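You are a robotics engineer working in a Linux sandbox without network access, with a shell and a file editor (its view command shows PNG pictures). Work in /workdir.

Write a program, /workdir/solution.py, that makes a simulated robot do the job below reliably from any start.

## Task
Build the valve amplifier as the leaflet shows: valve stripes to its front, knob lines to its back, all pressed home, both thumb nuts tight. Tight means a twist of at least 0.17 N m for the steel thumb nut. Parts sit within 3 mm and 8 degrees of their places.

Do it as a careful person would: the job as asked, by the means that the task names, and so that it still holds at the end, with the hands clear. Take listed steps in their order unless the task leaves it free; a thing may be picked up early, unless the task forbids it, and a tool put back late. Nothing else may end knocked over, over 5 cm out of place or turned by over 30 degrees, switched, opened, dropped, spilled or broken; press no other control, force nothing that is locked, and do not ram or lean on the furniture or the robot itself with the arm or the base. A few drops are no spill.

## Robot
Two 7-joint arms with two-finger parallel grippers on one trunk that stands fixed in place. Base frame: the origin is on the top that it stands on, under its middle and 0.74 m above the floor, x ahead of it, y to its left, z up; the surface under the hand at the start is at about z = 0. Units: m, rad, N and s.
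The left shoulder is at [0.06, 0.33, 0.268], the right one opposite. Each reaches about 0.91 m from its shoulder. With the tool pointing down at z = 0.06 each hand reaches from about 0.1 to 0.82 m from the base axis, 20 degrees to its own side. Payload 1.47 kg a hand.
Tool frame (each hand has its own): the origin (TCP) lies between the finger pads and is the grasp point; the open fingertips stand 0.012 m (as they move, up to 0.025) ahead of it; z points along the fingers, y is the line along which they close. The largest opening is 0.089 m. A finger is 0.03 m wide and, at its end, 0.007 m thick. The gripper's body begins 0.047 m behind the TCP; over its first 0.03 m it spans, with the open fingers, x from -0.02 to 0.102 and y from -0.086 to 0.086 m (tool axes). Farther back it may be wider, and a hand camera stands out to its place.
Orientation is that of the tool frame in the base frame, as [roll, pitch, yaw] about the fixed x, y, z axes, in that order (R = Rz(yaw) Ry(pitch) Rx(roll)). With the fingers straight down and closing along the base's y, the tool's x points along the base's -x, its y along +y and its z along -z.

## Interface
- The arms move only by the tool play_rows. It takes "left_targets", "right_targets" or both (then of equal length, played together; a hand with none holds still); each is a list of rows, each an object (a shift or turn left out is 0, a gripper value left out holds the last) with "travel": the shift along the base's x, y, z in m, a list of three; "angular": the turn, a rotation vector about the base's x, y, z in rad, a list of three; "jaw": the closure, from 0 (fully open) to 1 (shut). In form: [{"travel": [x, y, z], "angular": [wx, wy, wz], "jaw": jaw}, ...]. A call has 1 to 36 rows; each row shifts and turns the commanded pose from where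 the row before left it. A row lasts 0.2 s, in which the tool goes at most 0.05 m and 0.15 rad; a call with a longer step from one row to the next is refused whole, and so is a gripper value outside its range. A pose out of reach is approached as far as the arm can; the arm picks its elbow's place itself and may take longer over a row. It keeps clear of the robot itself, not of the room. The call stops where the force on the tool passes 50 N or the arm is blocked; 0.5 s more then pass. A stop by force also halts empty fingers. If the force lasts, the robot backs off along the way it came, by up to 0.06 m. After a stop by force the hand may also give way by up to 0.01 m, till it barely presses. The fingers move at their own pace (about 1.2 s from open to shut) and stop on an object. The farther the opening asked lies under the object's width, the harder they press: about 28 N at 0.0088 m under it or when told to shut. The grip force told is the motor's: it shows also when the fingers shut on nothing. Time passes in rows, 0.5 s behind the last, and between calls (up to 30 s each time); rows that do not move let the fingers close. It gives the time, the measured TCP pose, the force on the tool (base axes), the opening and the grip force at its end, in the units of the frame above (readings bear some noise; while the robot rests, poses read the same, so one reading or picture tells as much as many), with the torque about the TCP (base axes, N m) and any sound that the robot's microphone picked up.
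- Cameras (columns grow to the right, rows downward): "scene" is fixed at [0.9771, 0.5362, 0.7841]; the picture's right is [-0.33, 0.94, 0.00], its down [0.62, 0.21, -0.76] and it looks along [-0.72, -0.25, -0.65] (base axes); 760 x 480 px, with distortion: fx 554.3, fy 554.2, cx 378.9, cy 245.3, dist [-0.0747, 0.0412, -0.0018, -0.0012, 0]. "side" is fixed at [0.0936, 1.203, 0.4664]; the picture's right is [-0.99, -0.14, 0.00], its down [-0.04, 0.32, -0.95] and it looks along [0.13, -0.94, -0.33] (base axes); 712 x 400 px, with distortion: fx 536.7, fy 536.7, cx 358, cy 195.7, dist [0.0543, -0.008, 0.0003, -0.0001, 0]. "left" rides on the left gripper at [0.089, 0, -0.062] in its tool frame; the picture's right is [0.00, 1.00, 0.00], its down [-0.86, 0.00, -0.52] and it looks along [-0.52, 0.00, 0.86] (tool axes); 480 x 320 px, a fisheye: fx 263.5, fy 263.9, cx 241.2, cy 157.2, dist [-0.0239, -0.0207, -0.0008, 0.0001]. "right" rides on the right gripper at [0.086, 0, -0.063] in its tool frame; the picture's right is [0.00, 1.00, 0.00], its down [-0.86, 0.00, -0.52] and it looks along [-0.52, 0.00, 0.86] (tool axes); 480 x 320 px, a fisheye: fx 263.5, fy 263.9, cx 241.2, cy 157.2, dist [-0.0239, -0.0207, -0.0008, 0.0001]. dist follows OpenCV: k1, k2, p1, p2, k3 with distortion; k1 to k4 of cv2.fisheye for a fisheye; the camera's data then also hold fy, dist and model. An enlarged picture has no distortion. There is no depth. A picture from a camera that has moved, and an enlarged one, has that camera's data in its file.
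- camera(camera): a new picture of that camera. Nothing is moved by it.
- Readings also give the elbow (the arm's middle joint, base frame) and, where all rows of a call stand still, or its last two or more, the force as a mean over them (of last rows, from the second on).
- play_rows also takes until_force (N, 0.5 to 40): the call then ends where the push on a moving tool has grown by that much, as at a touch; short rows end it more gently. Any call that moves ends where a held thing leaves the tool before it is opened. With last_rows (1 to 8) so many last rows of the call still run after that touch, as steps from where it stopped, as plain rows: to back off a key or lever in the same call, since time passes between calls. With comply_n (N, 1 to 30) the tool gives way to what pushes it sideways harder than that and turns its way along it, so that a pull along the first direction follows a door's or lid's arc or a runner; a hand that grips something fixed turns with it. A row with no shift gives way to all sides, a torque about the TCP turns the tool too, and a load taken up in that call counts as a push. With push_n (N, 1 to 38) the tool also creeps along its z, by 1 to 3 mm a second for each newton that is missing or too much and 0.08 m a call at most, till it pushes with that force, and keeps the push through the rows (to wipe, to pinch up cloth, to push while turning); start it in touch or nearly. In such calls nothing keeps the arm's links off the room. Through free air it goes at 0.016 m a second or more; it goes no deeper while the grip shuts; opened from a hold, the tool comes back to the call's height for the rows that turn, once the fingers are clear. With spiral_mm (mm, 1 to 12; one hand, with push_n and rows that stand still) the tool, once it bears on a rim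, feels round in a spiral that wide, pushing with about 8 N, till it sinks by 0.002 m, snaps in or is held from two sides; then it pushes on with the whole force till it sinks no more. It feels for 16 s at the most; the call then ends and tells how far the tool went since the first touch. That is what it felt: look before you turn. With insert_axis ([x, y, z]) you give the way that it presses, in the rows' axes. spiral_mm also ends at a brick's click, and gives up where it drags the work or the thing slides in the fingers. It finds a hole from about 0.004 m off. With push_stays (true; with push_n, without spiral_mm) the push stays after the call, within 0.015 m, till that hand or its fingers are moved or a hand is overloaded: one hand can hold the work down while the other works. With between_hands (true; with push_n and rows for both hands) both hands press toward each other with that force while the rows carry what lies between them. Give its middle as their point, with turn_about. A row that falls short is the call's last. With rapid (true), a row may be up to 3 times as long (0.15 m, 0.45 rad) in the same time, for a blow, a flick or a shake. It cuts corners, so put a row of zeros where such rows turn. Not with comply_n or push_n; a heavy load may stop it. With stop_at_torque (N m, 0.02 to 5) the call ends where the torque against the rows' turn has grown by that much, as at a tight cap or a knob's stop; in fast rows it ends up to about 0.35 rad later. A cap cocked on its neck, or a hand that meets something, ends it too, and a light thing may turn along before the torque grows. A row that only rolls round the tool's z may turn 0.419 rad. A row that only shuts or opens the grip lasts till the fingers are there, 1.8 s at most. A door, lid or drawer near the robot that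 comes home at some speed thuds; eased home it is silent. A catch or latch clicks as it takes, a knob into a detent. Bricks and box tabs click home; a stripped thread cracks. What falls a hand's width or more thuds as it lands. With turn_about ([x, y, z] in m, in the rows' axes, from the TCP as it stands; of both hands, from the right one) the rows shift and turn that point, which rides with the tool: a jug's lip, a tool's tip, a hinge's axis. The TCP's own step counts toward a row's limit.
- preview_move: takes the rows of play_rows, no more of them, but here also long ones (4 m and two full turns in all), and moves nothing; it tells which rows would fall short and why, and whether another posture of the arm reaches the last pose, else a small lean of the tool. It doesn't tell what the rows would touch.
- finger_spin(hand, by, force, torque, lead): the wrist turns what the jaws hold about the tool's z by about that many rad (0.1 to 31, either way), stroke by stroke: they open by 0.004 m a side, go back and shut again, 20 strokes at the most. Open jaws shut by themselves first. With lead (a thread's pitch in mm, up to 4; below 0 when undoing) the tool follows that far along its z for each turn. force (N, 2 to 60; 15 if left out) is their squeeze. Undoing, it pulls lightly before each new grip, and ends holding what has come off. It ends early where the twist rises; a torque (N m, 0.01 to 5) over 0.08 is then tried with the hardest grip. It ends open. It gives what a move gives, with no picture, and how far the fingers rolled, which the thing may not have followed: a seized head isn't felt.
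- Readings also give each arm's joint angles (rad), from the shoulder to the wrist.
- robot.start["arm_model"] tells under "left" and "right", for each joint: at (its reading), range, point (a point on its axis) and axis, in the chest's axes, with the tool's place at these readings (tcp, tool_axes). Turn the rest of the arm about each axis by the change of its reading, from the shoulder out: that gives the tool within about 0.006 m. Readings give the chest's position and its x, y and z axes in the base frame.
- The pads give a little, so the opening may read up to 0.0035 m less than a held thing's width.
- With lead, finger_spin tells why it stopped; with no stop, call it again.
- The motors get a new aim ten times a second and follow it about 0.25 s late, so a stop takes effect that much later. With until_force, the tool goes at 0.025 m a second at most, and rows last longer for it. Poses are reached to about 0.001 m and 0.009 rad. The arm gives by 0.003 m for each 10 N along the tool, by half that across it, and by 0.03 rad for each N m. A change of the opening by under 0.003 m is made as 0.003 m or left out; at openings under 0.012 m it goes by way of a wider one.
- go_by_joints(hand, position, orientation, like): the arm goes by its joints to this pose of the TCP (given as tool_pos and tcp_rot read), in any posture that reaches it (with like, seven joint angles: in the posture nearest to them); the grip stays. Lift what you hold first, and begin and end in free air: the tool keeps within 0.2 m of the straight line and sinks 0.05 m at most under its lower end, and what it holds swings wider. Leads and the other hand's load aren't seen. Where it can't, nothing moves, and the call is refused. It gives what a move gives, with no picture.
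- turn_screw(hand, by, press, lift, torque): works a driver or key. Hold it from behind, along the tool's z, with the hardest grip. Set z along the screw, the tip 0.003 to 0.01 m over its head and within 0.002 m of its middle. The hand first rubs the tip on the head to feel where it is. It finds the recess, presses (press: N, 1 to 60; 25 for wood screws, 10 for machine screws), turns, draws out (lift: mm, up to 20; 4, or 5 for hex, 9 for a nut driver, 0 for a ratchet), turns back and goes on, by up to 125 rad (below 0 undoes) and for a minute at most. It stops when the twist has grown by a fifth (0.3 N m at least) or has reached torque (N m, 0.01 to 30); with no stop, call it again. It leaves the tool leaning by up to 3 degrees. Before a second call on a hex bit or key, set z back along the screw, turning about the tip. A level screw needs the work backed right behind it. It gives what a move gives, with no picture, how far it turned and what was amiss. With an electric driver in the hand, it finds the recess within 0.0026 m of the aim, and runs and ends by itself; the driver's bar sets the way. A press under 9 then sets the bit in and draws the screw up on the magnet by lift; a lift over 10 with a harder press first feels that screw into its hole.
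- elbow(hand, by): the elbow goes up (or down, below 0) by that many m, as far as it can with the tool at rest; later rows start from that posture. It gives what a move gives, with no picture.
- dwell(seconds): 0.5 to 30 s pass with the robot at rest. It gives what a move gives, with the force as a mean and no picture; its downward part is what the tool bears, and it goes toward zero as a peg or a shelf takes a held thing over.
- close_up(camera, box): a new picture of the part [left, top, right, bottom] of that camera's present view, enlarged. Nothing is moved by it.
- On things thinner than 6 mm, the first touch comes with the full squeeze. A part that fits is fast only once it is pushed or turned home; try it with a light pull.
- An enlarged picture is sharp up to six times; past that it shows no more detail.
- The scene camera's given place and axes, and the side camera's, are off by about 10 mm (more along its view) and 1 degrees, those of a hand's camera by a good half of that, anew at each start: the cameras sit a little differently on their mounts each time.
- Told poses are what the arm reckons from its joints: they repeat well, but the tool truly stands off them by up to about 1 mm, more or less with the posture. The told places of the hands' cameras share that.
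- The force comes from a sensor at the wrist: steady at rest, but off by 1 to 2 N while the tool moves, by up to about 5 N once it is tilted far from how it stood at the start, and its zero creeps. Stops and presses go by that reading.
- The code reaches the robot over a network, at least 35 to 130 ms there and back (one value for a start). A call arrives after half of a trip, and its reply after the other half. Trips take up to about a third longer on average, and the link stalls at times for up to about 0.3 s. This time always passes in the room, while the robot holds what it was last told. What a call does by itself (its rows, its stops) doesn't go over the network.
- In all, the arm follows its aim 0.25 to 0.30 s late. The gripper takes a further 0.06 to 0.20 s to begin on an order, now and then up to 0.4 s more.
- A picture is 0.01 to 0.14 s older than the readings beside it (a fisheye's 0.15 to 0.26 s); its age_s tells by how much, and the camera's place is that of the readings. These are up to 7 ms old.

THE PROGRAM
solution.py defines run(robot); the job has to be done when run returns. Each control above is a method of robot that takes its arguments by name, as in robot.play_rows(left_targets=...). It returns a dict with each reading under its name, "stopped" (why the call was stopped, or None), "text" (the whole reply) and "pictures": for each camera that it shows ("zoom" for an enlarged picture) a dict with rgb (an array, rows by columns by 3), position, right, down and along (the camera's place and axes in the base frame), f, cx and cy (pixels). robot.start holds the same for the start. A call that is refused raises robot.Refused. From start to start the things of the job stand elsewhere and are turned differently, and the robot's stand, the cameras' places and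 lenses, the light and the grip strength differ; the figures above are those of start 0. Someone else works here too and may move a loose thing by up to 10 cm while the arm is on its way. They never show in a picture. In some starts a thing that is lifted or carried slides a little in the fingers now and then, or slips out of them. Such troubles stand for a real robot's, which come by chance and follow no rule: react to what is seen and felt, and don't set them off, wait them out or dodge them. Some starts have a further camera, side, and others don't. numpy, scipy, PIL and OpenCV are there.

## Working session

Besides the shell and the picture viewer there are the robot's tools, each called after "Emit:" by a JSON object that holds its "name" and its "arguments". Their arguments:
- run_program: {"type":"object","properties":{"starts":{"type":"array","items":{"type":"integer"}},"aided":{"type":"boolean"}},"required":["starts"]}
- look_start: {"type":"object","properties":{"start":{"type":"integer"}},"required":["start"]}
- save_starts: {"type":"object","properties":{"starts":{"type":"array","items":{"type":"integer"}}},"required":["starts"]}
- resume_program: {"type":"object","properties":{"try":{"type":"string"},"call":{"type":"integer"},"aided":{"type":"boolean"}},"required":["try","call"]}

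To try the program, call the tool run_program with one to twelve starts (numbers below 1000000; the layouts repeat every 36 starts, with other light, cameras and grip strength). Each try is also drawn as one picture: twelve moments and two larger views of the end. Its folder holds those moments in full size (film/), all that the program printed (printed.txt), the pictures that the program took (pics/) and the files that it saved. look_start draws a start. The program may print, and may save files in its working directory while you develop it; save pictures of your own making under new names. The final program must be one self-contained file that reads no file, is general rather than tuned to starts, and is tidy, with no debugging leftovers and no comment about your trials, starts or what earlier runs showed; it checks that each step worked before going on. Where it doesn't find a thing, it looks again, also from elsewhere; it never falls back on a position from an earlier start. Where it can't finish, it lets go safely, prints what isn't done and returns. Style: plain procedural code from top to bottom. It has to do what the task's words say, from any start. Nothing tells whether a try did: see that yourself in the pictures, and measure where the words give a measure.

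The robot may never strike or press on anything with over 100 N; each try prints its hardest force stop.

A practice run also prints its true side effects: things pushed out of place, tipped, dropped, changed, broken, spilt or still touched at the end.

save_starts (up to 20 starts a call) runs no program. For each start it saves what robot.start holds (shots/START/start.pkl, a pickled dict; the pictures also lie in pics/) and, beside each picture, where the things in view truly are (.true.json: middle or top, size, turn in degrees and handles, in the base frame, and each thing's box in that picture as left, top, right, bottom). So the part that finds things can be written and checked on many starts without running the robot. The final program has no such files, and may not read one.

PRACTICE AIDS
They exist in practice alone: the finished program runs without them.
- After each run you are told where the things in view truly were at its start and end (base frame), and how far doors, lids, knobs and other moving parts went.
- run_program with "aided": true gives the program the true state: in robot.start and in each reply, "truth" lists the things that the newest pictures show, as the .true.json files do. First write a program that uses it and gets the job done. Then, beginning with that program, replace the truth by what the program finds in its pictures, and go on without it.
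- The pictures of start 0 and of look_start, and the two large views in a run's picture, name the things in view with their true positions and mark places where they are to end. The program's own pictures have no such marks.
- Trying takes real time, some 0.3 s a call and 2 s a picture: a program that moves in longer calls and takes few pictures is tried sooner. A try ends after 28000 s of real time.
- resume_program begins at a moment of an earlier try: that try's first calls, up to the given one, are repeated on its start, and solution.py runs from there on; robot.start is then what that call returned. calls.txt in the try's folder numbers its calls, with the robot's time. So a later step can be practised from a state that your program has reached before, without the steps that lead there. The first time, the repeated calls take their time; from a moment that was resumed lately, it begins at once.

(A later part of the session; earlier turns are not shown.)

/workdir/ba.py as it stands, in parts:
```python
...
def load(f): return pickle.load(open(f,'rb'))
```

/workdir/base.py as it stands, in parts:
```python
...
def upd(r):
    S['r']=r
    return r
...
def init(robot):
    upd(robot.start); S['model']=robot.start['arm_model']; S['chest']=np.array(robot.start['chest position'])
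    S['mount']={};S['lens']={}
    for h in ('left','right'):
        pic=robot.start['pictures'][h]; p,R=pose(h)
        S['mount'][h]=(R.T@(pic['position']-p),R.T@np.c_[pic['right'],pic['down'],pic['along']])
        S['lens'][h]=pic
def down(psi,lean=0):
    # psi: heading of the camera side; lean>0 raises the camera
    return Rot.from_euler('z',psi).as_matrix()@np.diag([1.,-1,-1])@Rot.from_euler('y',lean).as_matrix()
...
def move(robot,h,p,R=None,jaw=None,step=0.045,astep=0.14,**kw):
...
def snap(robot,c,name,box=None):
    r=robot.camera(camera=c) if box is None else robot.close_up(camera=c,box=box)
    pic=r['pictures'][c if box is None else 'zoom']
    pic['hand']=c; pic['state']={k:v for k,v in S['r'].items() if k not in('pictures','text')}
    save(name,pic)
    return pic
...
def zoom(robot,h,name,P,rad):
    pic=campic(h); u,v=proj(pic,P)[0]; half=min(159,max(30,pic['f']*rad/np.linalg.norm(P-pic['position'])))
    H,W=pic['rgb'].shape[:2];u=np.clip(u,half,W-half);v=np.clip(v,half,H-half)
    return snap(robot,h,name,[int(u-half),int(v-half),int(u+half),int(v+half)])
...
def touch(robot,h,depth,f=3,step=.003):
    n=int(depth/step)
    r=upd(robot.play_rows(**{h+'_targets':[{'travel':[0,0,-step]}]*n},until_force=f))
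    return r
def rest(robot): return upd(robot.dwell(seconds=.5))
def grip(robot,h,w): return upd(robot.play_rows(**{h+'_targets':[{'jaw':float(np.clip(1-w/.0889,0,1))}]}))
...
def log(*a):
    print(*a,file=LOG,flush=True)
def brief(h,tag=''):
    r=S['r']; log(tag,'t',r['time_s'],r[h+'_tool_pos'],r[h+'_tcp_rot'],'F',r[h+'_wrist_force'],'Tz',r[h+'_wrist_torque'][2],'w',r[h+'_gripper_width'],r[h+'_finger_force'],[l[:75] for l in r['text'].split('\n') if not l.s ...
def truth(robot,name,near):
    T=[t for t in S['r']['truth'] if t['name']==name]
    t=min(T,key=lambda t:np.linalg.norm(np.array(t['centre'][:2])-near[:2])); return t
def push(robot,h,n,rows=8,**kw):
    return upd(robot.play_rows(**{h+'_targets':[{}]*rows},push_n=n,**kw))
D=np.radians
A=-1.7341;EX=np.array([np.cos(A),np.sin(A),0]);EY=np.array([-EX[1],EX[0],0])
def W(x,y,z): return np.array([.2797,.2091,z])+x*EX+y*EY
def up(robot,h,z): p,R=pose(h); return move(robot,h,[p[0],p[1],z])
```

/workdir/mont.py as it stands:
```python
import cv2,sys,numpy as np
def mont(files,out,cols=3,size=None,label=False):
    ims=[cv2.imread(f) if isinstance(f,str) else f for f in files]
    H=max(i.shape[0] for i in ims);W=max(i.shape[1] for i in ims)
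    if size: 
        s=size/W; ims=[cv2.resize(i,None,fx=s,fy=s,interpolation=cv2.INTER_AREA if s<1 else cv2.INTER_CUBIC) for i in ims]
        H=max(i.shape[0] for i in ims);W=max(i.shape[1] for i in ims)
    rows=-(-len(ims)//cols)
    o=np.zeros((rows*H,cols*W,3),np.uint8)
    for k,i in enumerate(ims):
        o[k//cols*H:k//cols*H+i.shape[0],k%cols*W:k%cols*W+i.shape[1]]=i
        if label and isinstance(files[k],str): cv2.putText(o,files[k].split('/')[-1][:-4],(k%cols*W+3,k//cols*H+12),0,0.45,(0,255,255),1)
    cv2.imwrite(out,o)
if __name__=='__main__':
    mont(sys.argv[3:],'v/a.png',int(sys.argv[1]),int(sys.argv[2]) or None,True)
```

```bash
cd /workdir; grep -v -e ^lift -e ^hover -e ^goj runs/011_start1/log.txt | sed "s/'stopped in row[^']*'//; s/'size.*'yaw/yaw/; s/the left tool went since the first touch//"; python3 mont.py 7 280 runs/011_start1/[abcd]?.png
```

```text
short valve grip t 14.4 [0.2153, 0.4551, 0.0781] [-3.142, 0.004, -1.913] F [0.0, -0.4, 0.0] Tz 0.0 w 0.0281 28.1 []
touch t 26.2 [0.2969, 0.3113, 0.1315] [-3.138, -0.005, -2.524] F [-0.2, 0.3, -0.2] Tz 0.01 w 0.0281 27.6 []
spiral t 34.6 [0.2959, 0.3126, 0.12] [-3.112, 0.0, -2.517] F [-0.3, -2.2, 0.4] Tz 0.03 w 0.0285 28.2 [': [-0.001, 0.0013, -0.0016]', 'heard: snap', ]
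{'name': 'short valve', 'centre': [0.297, 0.311, 0.09], yaw': -99.0, 'tilt': 0, 'foot_top_z': [0.053, 0.127]} [0.2966082  0.31171634 0.        ]
short valve grip t 49.2 [0.2904, 0.5451, 0.0778] [3.14, 0.006, -2.879] F [0.4, -0.4, 0.0] Tz 0.0 w 0.0281 28.1 []
touch t 60.3 [0.2884, 0.2607, 0.1296] [-3.14, -0.002, -2.521] F [-0.2, 0.5, 0.1] Tz 0.01 w 0.0281 28.5 []
spiral t 68.6 [0.2877, 0.2615, 0.1187] [-3.115, -0.007, -2.524] F [1.6, -4.8, -0.9] Tz 0.15 w 0.0285 27.7 [': [-0.0011, 0.0008, -0.0014]', 'heard: snap', ]
{'name': 'short valve', 'centre': [0.288, 0.259, 0.09], yaw': -99.0, 'tilt': 0, 'foot_top_z': [0.053, 0.127]} [0.2881541  0.26040817 0.        ]
valve shield grip t 85.4 [0.3915, 0.5923, 0.07] [3.14, -0.002, -1.738] F [-0.5, -0.4, -0.1] Tz 0.0 w 0.0382 27.4 []
touch t 96.3 [0.2979, 0.3119, 0.1671] [3.141, -0.004, -1.728] F [-0.3, -0.4, -0.5] Tz 0.01 w 0.0374 25.9 []
spiral t 101.0 [0.2973, 0.3129, 0.131] [3.131, -0.005, -1.733] F [-0.4, -0.2, 0.6] Tz 0.01 w 0.0374 25.8 [': [-0.0003, 0.0012, -0.0159]', ]
push30 t 103.4 [0.2978, 0.3129, 0.1108] [3.129, -0.006, -1.735] F [-8.4, 2.1, 17.1] Tz -0.01 w 0.0374 26.1 []
{'name': 'valve shield', 'centre': [0.298, 0.31, 0.085], yaw': -54.0, 'tilt': 0, 'foot_top_z': [0.052, 0.118]} [0.2966082  0.31171634 0.        ]
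valve shield grip t 118.5 [0.5329, 0.5044, 0.0603] [3.14, -0.002, -1.737] F [-0.5, -0.5, -0.2] Tz 0.01 w 0.0386 26.7 []
touch t 133.5 [0.2882, 0.2608, 0.1133] [3.138, 0.0, -1.736] F [-0.3, -0.8, 0.3] Tz 0.0 w 0.0382 26.1 []
spiral t 150.8 [0.2866, 0.2584, 0.1123] [-3.133, 0.004, -1.717] F [-1.1, 6.5, 9.6] Tz -0.03 w 0.0374 24.9 [': [-0.0021, -0.0024, -0.0009]']
push30 t 153.1 [0.2874, 0.2564, 0.092] [-3.131, -0.002, -1.717] F [-4.4, 0.7, 17.3] Tz 0.02 w 0.0374 25.2 []
{'name': 'valve shield', 'centre': [0.289, 0.259, 0.085], yaw': 7.0, 'tilt': 0, 'foot_top_z': [0.052, 0.118]} [0.2881541  0.26040817 0.        ]
tall valve grip t 168.9 [0.2139, 0.5459, 0.0941] [3.138, 0.002, -2.178] F [0.2, -0.2, 0.2] Tz 0.01 w 0.0293 28.2 []
touch t 179.7 [0.2799, 0.2097, 0.1454] [3.138, -0.004, -2.517] F [-1.2, -0.7, -0.7] Tz 0.01 w 0.0293 27.8 []
spiral t 197.8 [0.2773, 0.2089, 0.136] [-3.14, -0.002, -2.525] F [-0.7, 2.1, 10.7] Tz 0.0 w 0.0293 28.6 [': [-0.0028, -0.0002, -0.0003]']
push30 t 200.2 [0.2786, 0.2094, 0.1348] [-3.142, -0.002, -2.524] F [-7.0, 8.7, 31.4] Tz -0.02 w 0.0293 27.7 ['heard: snap']
{'name': 'tall valve', 'centre': [0.279, 0.208, 0.098], yaw': -99.0, 'tilt': 0, 'foot_top_z': [0.053, 0.143]} [0.2797 0.2091 0.    ]
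tall valve grip t 215.5 [0.3602, 0.4998, 0.0935] [-3.135, 0.001, -2.618] F [-0.4, -0.4, 0.1] Tz 0.01 w 0.0293 28.1 []
touch t 229.5 [0.2712, 0.1582, 0.1366] [3.138, 0.0, -2.522] F [-0.6, 0.3, 0.4] Tz 0.01 w 0.0293 28.0 []
spiral t 246.7 [0.2683, 0.1621, 0.1364] [-3.1, 0.005, -2.541] F [7.5, -9.8, 5.9] Tz 0.02 w 0.0293 27.5 [': [-0.0033, 0.0041, -0.0001]']
push30 t 249.1 [0.2701, 0.1599, 0.1346] [-3.115, 0.002, -2.542] F [-1.0, -5.9, 30.1] Tz 0.02 w 0.0293 27.9 ['heard: snap']
{'name': 'tall valve', 'centre': [0.27, 0.157, 0.098], yaw': -100.0, 'tilt': 0, 'foot_top_z': [0.053, 0.143]} [0.2712459  0.15779183 0.        ]
fat valve grip t 265.4 [0.2898, 0.4552, 0.1004] [-3.136, 0.0, -1.747] F [-0.2, -0.2, -0.3] Tz 0.01 w 0.0351 27.3 []
touch t 279.9 [0.2613, 0.1062, 0.1438] [3.138, 0.002, -2.517] F [-0.4, 1.2, 0.2] Tz 0.02 w 0.0351 27.8 []
spiral t 297.2 [0.2591, 0.1101, 0.1461] [-3.126, -0.002, -2.527] F [1.7, -2.2, 7.4] Tz 0.0 w 0.0343 28.2 [': [-0.0026, 0.0043, 0.0025]']
push30 t 299.6 [0.2609, 0.1079, 0.1444] [-3.133, -0.003, -2.529] F [-3.5, 0.6, 29.1] Tz -0.01 w 0.0343 27.6 ['heard: snap']
{'name': 'fat valve', 'centre': [0.261, 0.106, 0.101], yaw': -100.0, 'tilt': 0, 'foot_top_z': [0.053, 0.149]} [0.2627918  0.10648366 0.        ]
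```

View /workdir/v/a.png

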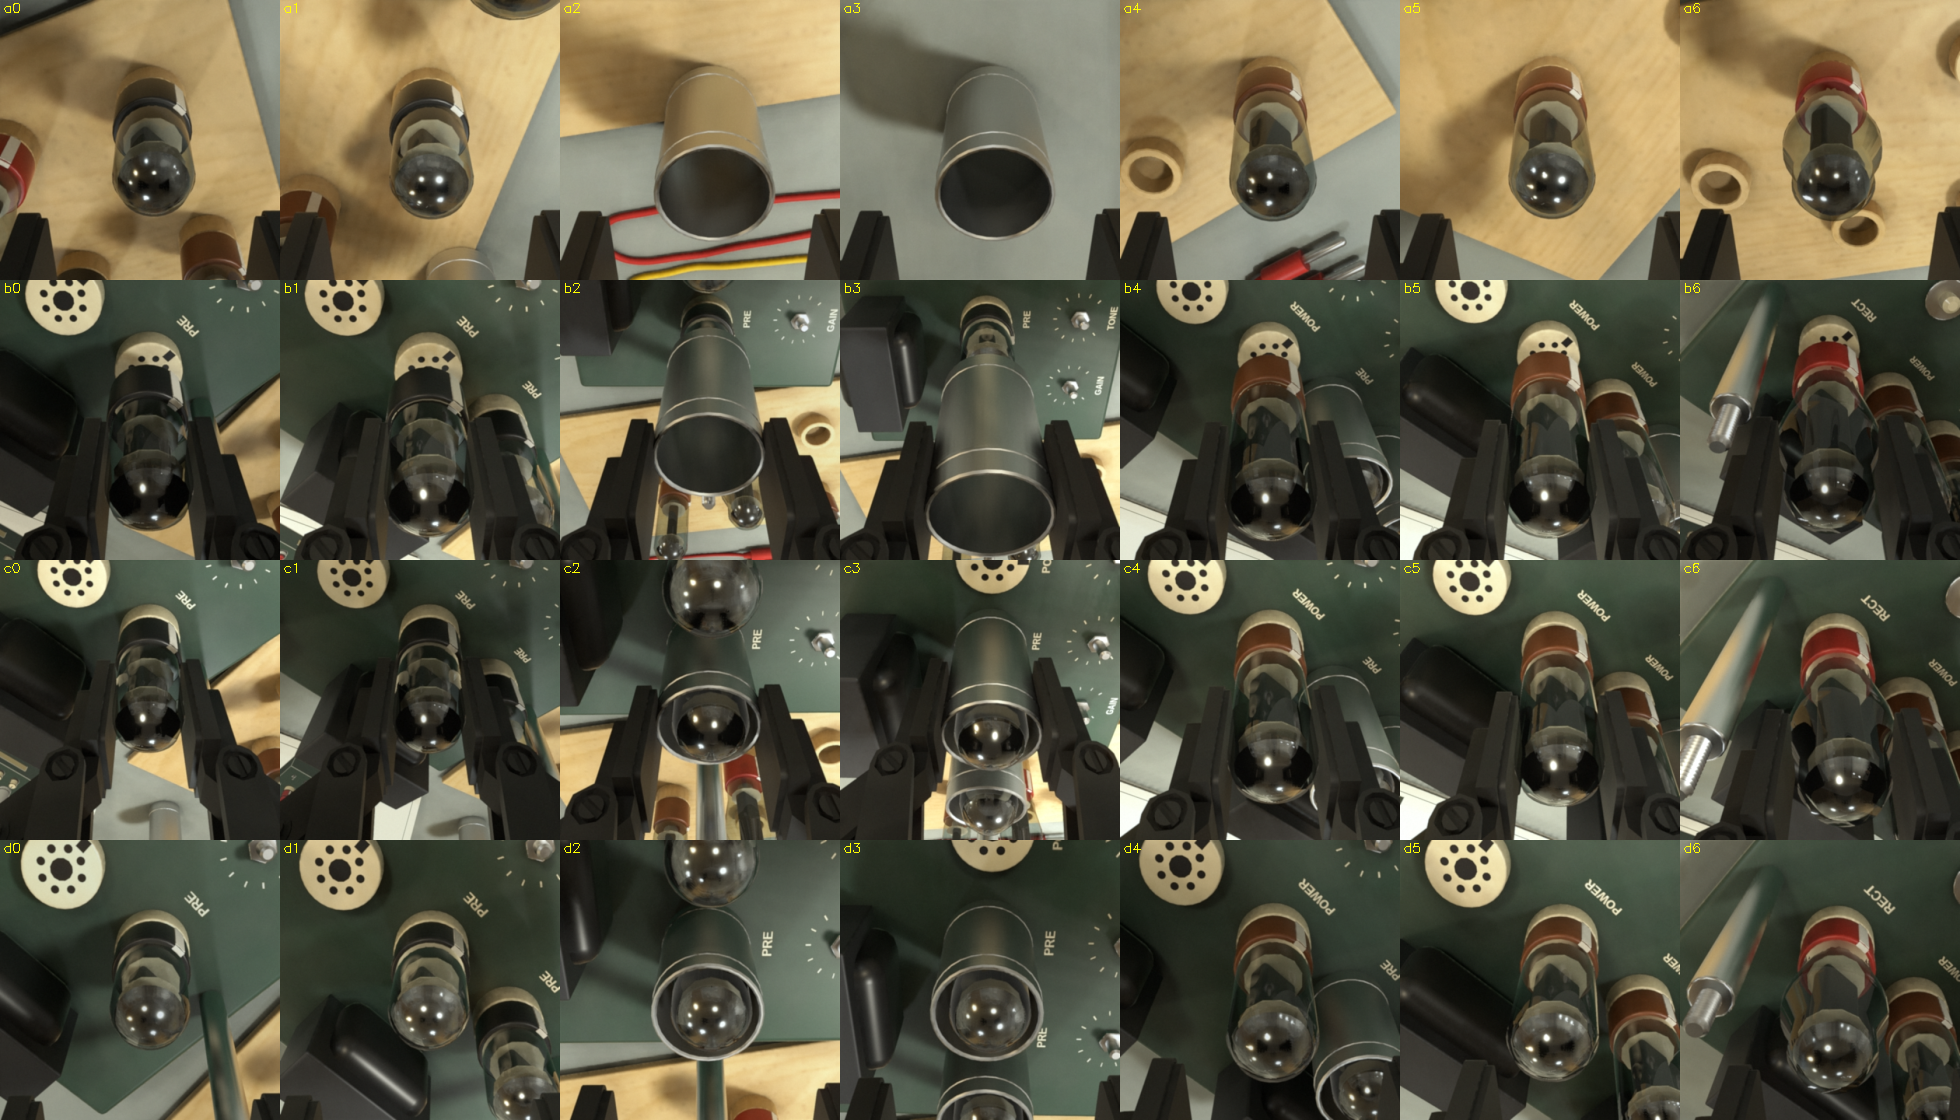

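```bash
cd /workdir; sed -i 's/^A=-1.7341;/A=-1.742;/' base.py; cat base.py > solution.py; cat >> solution.py <<'E'
def run(robot):
    st=pickle.load(open('/workdir/shots/1/start.pkl','rb'))
    class X: start=st
    init(X); upd(robot.start); log(list(robot.start.keys())); h='left'
    # press on a shield's rim
    R=down(A); move(robot,h,W(-.052,0,.27),R); grip(robot,h,.032); move(robot,h,W(-.052,0,.15),R); touch(robot,h,.02,3,.001);brief(h,'rim');push(robot,h,35);brief(h,'rim35');up(robot,h,.27)
    R=down(D(0)); xy=(.32,-.165)
    move(robot,h,[.35,0,.27],R,jaw=.25);move(robot,h,[*xy,.27],R);move(robot,h,[*xy,.1],R);rest(robot);snap(robot,h,'a0')
    move(robot,h,[*xy,.046],R);rest(robot);grip(robot,h,0);brief(h,'guard grip');up(robot,h,.24);brief(h,'lift')
    R=down(A);move(robot,h,W(0,0,.24),R);move(robot,h,W(0,0,.2),R);rest(robot);snap(robot,h,'a1');brief(h,'hover')
    touch(robot,h,.035,3,.001); brief(h,'touch')
    push(robot,h,10,spiral_mm=4);brief(h,'spiral');snap(robot,h,'a2')
    grip(robot,h,.06);up(robot,h,.27);rest(robot);log(truth(robot,'valve guard',W(0,0,0)));snap(robot,h,'a3')
    for k,(xy,x) in enumerate([((.42,-.03),.145),((.42,-.09),-.145)]):
        R=down(D(-10))
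        move(robot,h,[*xy,.27],R,jaw=.5);move(robot,h,[*xy,.085],R);rest(robot);zoom(robot,h,f'b{k}0',np.array([*xy,.02]),.03)
        move(robot,h,[*xy,.038],R);rest(robot);grip(robot,h,0);brief(h,'nut grip');up(robot,h,.24)
        move(robot,h,W(x,0,.24),R);move(robot,h,W(x,0,.205),R);rest(robot);zoom(robot,h,f'b{k}1',W(x,0,.175),.03)
        touch(robot,h,.025,3,.001); brief(h,'touch')
        push(robot,h,8,spiral_mm=3);brief(h,'spiral');zoom(robot,h,f'b{k}2',W(x,0,.175),.03)
        for i in range(3):
            r=upd(robot.finger_spin(hand=h,by=31,force=15,torque=.25,lead=1.0));brief(h,'spin');log([l for l in r['text'].split('\n') if not l.startswith(('right','chest','left_'))], [k for k in r if not k.startswith(('right','chest','left_'))])
            log(truth(robot,'steel thumb nut',W(x,0,0)))
            if 'twist' in r['text']: break
        up(robot,h,.23);rest(robot);zoom(robot,h,f'b{k}3',W(x,0,.165),.03);up(robot,h,.27)
E
```

```text
(no output)
```

Emit:
{"name": "resume_program", "arguments": {"try": "011_start1", "call": 162, "aided": true}}

```text
start 1: the program ran to its end; ended at 764 s after 70 calls; force stops 0; side effects: none; picture: runs/012_start1/film.png
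truly, at the start (base frame, m): amplifier chassis middle [0.279, 0.208, 0.085], turned -100.0 degrees; valve shield middle [0.392, 0.591, 0.042], turned -49.0 degrees; valve shield middle [0.533, 0.504, 0.033], turned 15.0 degrees; valve guard middle [0.32, -0.165, 0.031], turned 0.0 degrees; short valve middle [0.215, 0.455, 0.047], turned -65.0 degrees; short valve middle [0.29, 0.545, 0.047], turned -120.0 degrees; tall valve middle [0.215, 0.545, 0.055], turned -80.0 degrees; tall valve middle [0.36, 0.5, 0.055], turned -105.0 degrees; fat valve middle [0.29, 0.455, 0.058], turned -55.0 degrees; cream knob middle [0.22, -0.03, 0.018], turned -60.0 degrees; cream knob middle [0.22, -0.09, 0.018], turned -110.0 degrees; cream knob middle [0.3, -0.03, 0.018], turned -130.0 degrees; red lamp cap middle [0.3, -0.09, 0.018], turned -90.0 degrees; steel thumb nut middle [0.42, -0.03, 0.018], turned -90.0 degrees; steel thumb nut middle [0.42, -0.09, 0.018], turned -90.0 degrees; amplifier leaflet middle [0.602, 0.193, 0.133], turned -88.0 degrees
truly, at the end (base frame, m): amplifier chassis middle [0.279, 0.208, 0.085], turned -100.0 degrees; valve shield middle [0.298, 0.31, 0.085], turned -55.0 degrees; valve shield middle [0.289, 0.259, 0.085], turned 6.0 degrees; valve guard middle [0.279, 0.21, 0.161], turned -100.0 degrees; short valve middle [0.297, 0.311, 0.09], turned -99.0 degrees; short valve middle [0.288, 0.26, 0.09], turned -100.0 degrees; tall valve middle [0.279, 0.208, 0.098], turned -99.0 degrees; tall valve middle [0.27, 0.157, 0.098], turned -100.0 degrees; fat valve middle [0.261, 0.106, 0.101], turned -100.0 degrees; cream knob middle [0.22, -0.03, 0.018], turned -60.0 degrees; cream knob middle [0.22, -0.09, 0.018], turned -110.0 degrees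; cream knob middle [0.3, -0.03, 0.018], turned -130.0 degrees; red lamp cap middle [0.3, -0.09, 0.018], turned -90.0 degrees; steel thumb nut middle [0.254, 0.065, 0.166], turned -111.0 degrees; steel thumb nut middle [0.304, 0.351, 0.166], turned -110.0 degrees; valve board middle [0.32, 0.5, 0.011], turned -90.0 degrees
```

```bash
cd /workdir; cat runs/012_start1/log.txt | sed "s/'size.*'yaw/yaw/; s/the left tool went since the first touch//" | cut -c1-420; python3 mont.py 4 400 runs/012_start1/[ab]*.png
```

```text
['stopped', 'text', 'time_s', 'left_tool_pos', 'left_tcp_rot', 'left_wrist_force', 'left_wrist_torque', 'left_gripper_width', 'left_finger_force', 'left_joint angles', 'left_elbow', 'right_tool_pos', 'right_tcp_rot', 'right_wrist_force', 'right_wrist_torque', 'right_gripper_width', 'right_finger_force', 'right_joint angles', 'right_elbow', "left joints allow a turn about the tool's z of", 'chest position', 'chest axe
rim t 313.1 [0.2894, 0.2598, 0.1414] [3.14, 0.003, -1.742] F [-0.7, -0.2, 0.3] Tz 0.01 w 0.0324 0.2 ['stopped in row 12 (left hand): the force on the tool changed by as much as ']
rim35 t 315.4 [0.2915, 0.2592, 0.1404] [3.124, 0.002, -1.744] F [-10.8, 3.4, 35.4] Tz 0.01 w 0.0355 8.5 []
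guard grip t 329.6 [0.3205, -0.1652, 0.0466] [-3.134, 0.0, 0.0] F [-0.5, -0.6, -0.6] Tz 0.01 w 0.0441 27.8 []
lift t 331.3 [0.3206, -0.1653, 0.2395] [-3.136, 0.002, 0.0] F [0.2, -0.3, -1.9] Tz 0.0 w 0.0441 28.4 []
hover t 336.5 [0.2805, 0.2092, 0.2007] [-3.14, -0.001, -1.745] F [-0.3, -0.5, -1.7] Tz 0.01 w 0.0441 27.9 []
touch t 340.0 [0.2807, 0.2093, 0.1891] [3.142, 0.004, -1.745] F [-0.4, -0.7, -0.3] Tz -0.04 w 0.0441 27.9 ['stopped in row 14 (left hand): the force on the tool changed by as much as ']
spiral t 347.3 [0.2782, 0.2112, 0.1755] [-3.122, -0.03, -1.747] F [-1.7, 0.1, 2.4] Tz 0.07 w 0.0441 27.8 [': [-0.0025, 0.0021, -0.0074]', 'stopped in row 8 (left hand): it sank and bears again, or is held from two ']
{'name': 'valve guard', 'centre': [0.279, 0.21, 0.161], yaw': -100.0, 'tilt': 0, 'foot_top_z': [0.155, 0.167]}
nut grip t 360.9 [0.4199, -0.0303, 0.0381] [3.141, 0.0, -0.174] F [-0.3, -0.3, -0.2] Tz 0.0 w 0.0246 27.8 []
touch t 369.2 [0.2553, 0.0655, 0.1968] [3.142, 0.005, -0.182] F [-0.1, 0.4, 0.1] Tz 0.01 w 0.0246 27.8 ['stopped in row 10 (left hand): the force on the tool changed by as much as ']
spiral t 375.6 [0.2554, 0.0666, 0.192] [-3.133, 0.0, -0.174] F [0.2, 0.0, 0.6] Tz 0.0 w 0.0246 27.3 [': [-0.0005, 0.001, -0.0045]', 'stopped in row 8 (left hand): it sank and bears again, or is held from two ']
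spin t 442.3 [0.2541, 0.0659, 0.1969] [3.128, -0.008, 1.733] F [0.1, -0.5, -0.4] Tz 0.02 w 0.0374 0.0 ['fingers rolled: 20.071', 'strokes: 7']
['time_s: 442.3', 'fingers rolled: 20.071', 'strokes: 7'] ['stopped', 'text', 'time_s', 'fingers rolled', 'strokes', 'truth', 'pictures']
{'name': 'steel thumb nut', 'centre': [0.254, 0.065, 0.169], yaw': -156.0, 'tilt': 0, 'foot_top_z': [0.161, 0.178]}
spin t 506.4 [0.254, 0.065, 0.1968] [3.119, -0.007, 1.724] F [0.0, -0.2, -0.8] Tz 0.01 w 0.0374 0.0 ['fingers rolled: 12.566', 'strokes: 5']
['time_s: 506.4', 'fingers rolled: 12.566', 'strokes: 5'] ['stopped', 'text', 'time_s', 'fingers rolled', 'strokes', 'truth', 'pictures']
{'name': 'steel thumb nut', 'centre': [0.254, 0.065, 0.167], yaw': -154.0, 'tilt': 0, 'foot_top_z': [0.159, 0.176]}
spin t 548.8 [0.2539, 0.0664, 0.196] [3.133, 0.024, -2.777] F [-0.1, -0.2, -0.3] Tz 0.0 w 0.0374 0.1 ['fingers rolled: 5.376', 'strokes: 4', 'stopped: the twist at the wrist rose to the torque asked for']
['time_s: 548.8', 'fingers rolled: 5.376', 'strokes: 4', 'stopped: the twist at the wrist rose to the torque asked for'] ['stopped', 'text', 'time_s', 'fingers rolled', 'strokes', 'truth', 'pictures']
{'name': 'steel thumb nut', 'centre': [0.254, 0.065, 0.166], yaw': -111.0, 'tilt': 0, 'foot_top_z': [0.158, 0.175]}
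nut grip t 563.8 [0.4201, -0.0898, 0.0368] [-3.138, 0.0, -0.18] F [0.0, 0.5, -0.6] Tz 0.0 w 0.0246 27.6 []
touch t 574.0 [0.3051, 0.3519, 0.1977] [3.138, 0.002, -0.173] F [-1.4, -0.3, -1.6] Tz 0.0 w 0.0246 27.7 ['stopped in row 10 (left hand): the force on the tool changed by as much as ']
spiral t 579.8 [0.304, 0.3517, 0.1936] [-3.14, -0.016, -0.183] F [-0.5, -0.3, -0.4] Tz -0.01 w 0.0246 27.4 [': [-0.0005, 0.0, -0.0002]', 'stopped in row 8 (left hand): it sank and bears again, or is held from two ']
spin t 644.6 [0.3034, 0.3525, 0.2001] [-3.14, 0.011, 2.428] F [0.1, -0.2, -0.7] Tz 0.0 w 0.0374 0.0 ['fingers rolled: 19.373', 'strokes: 7']
['time_s: 644.6', 'fingers rolled: 19.373', 'strokes: 7'] ['stopped', 'text', 'time_s', 'fingers rolled', 'strokes', 'truth', 'pictures']
{'name': 'steel thumb nut', 'centre': [0.304, 0.351, 0.169], yaw': -116.0, 'tilt': 0, 'foot_top_z': [0.161, 0.178]}
spin t 717.8 [0.3047, 0.3513, 0.1968] [-3.139, 0.007, 2.304] F [-0.4, -0.4, -0.8] Tz 0.01 w 0.0374 0.0 ['fingers rolled: 12.566', 'strokes: 5']
['time_s: 717.8', 'fingers rolled: 12.566', 'strokes: 5'] ['stopped', 'text', 'time_s', 'fingers rolled', 'strokes', 'truth', 'pictures']
{'name': 'steel thumb nut', 'centre': [0.304, 0.351, 0.167], yaw': -124.0, 'tilt': 0, 'foot_top_z': [0.159, 0.176]}
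spin t 761.1 [0.3033, 0.3523, 0.1963] [-3.129, 0.001, -2.749] F [0.1, -0.2, -0.8] Tz 0.0 w 0.0363 0.1 ['fingers rolled: 5.219', 'strokes: 4', 'stopped: the twist at the wrist rose to the torque asked for']
['time_s: 761.1', 'fingers rolled: 5.219', 'strokes: 4', 'stopped: the twist at the wrist rose to the torque asked for'] ['stopped', 'text', 'time_s', 'fingers rolled', 'strokes', 'truth', 'pictures']
{'name': 'steel thumb nut', 'centre': [0.304, 0.351, 0.166], yaw': -110.0, 'tilt': 0, 'foot_top_z': [0.158, 0.175]}
```

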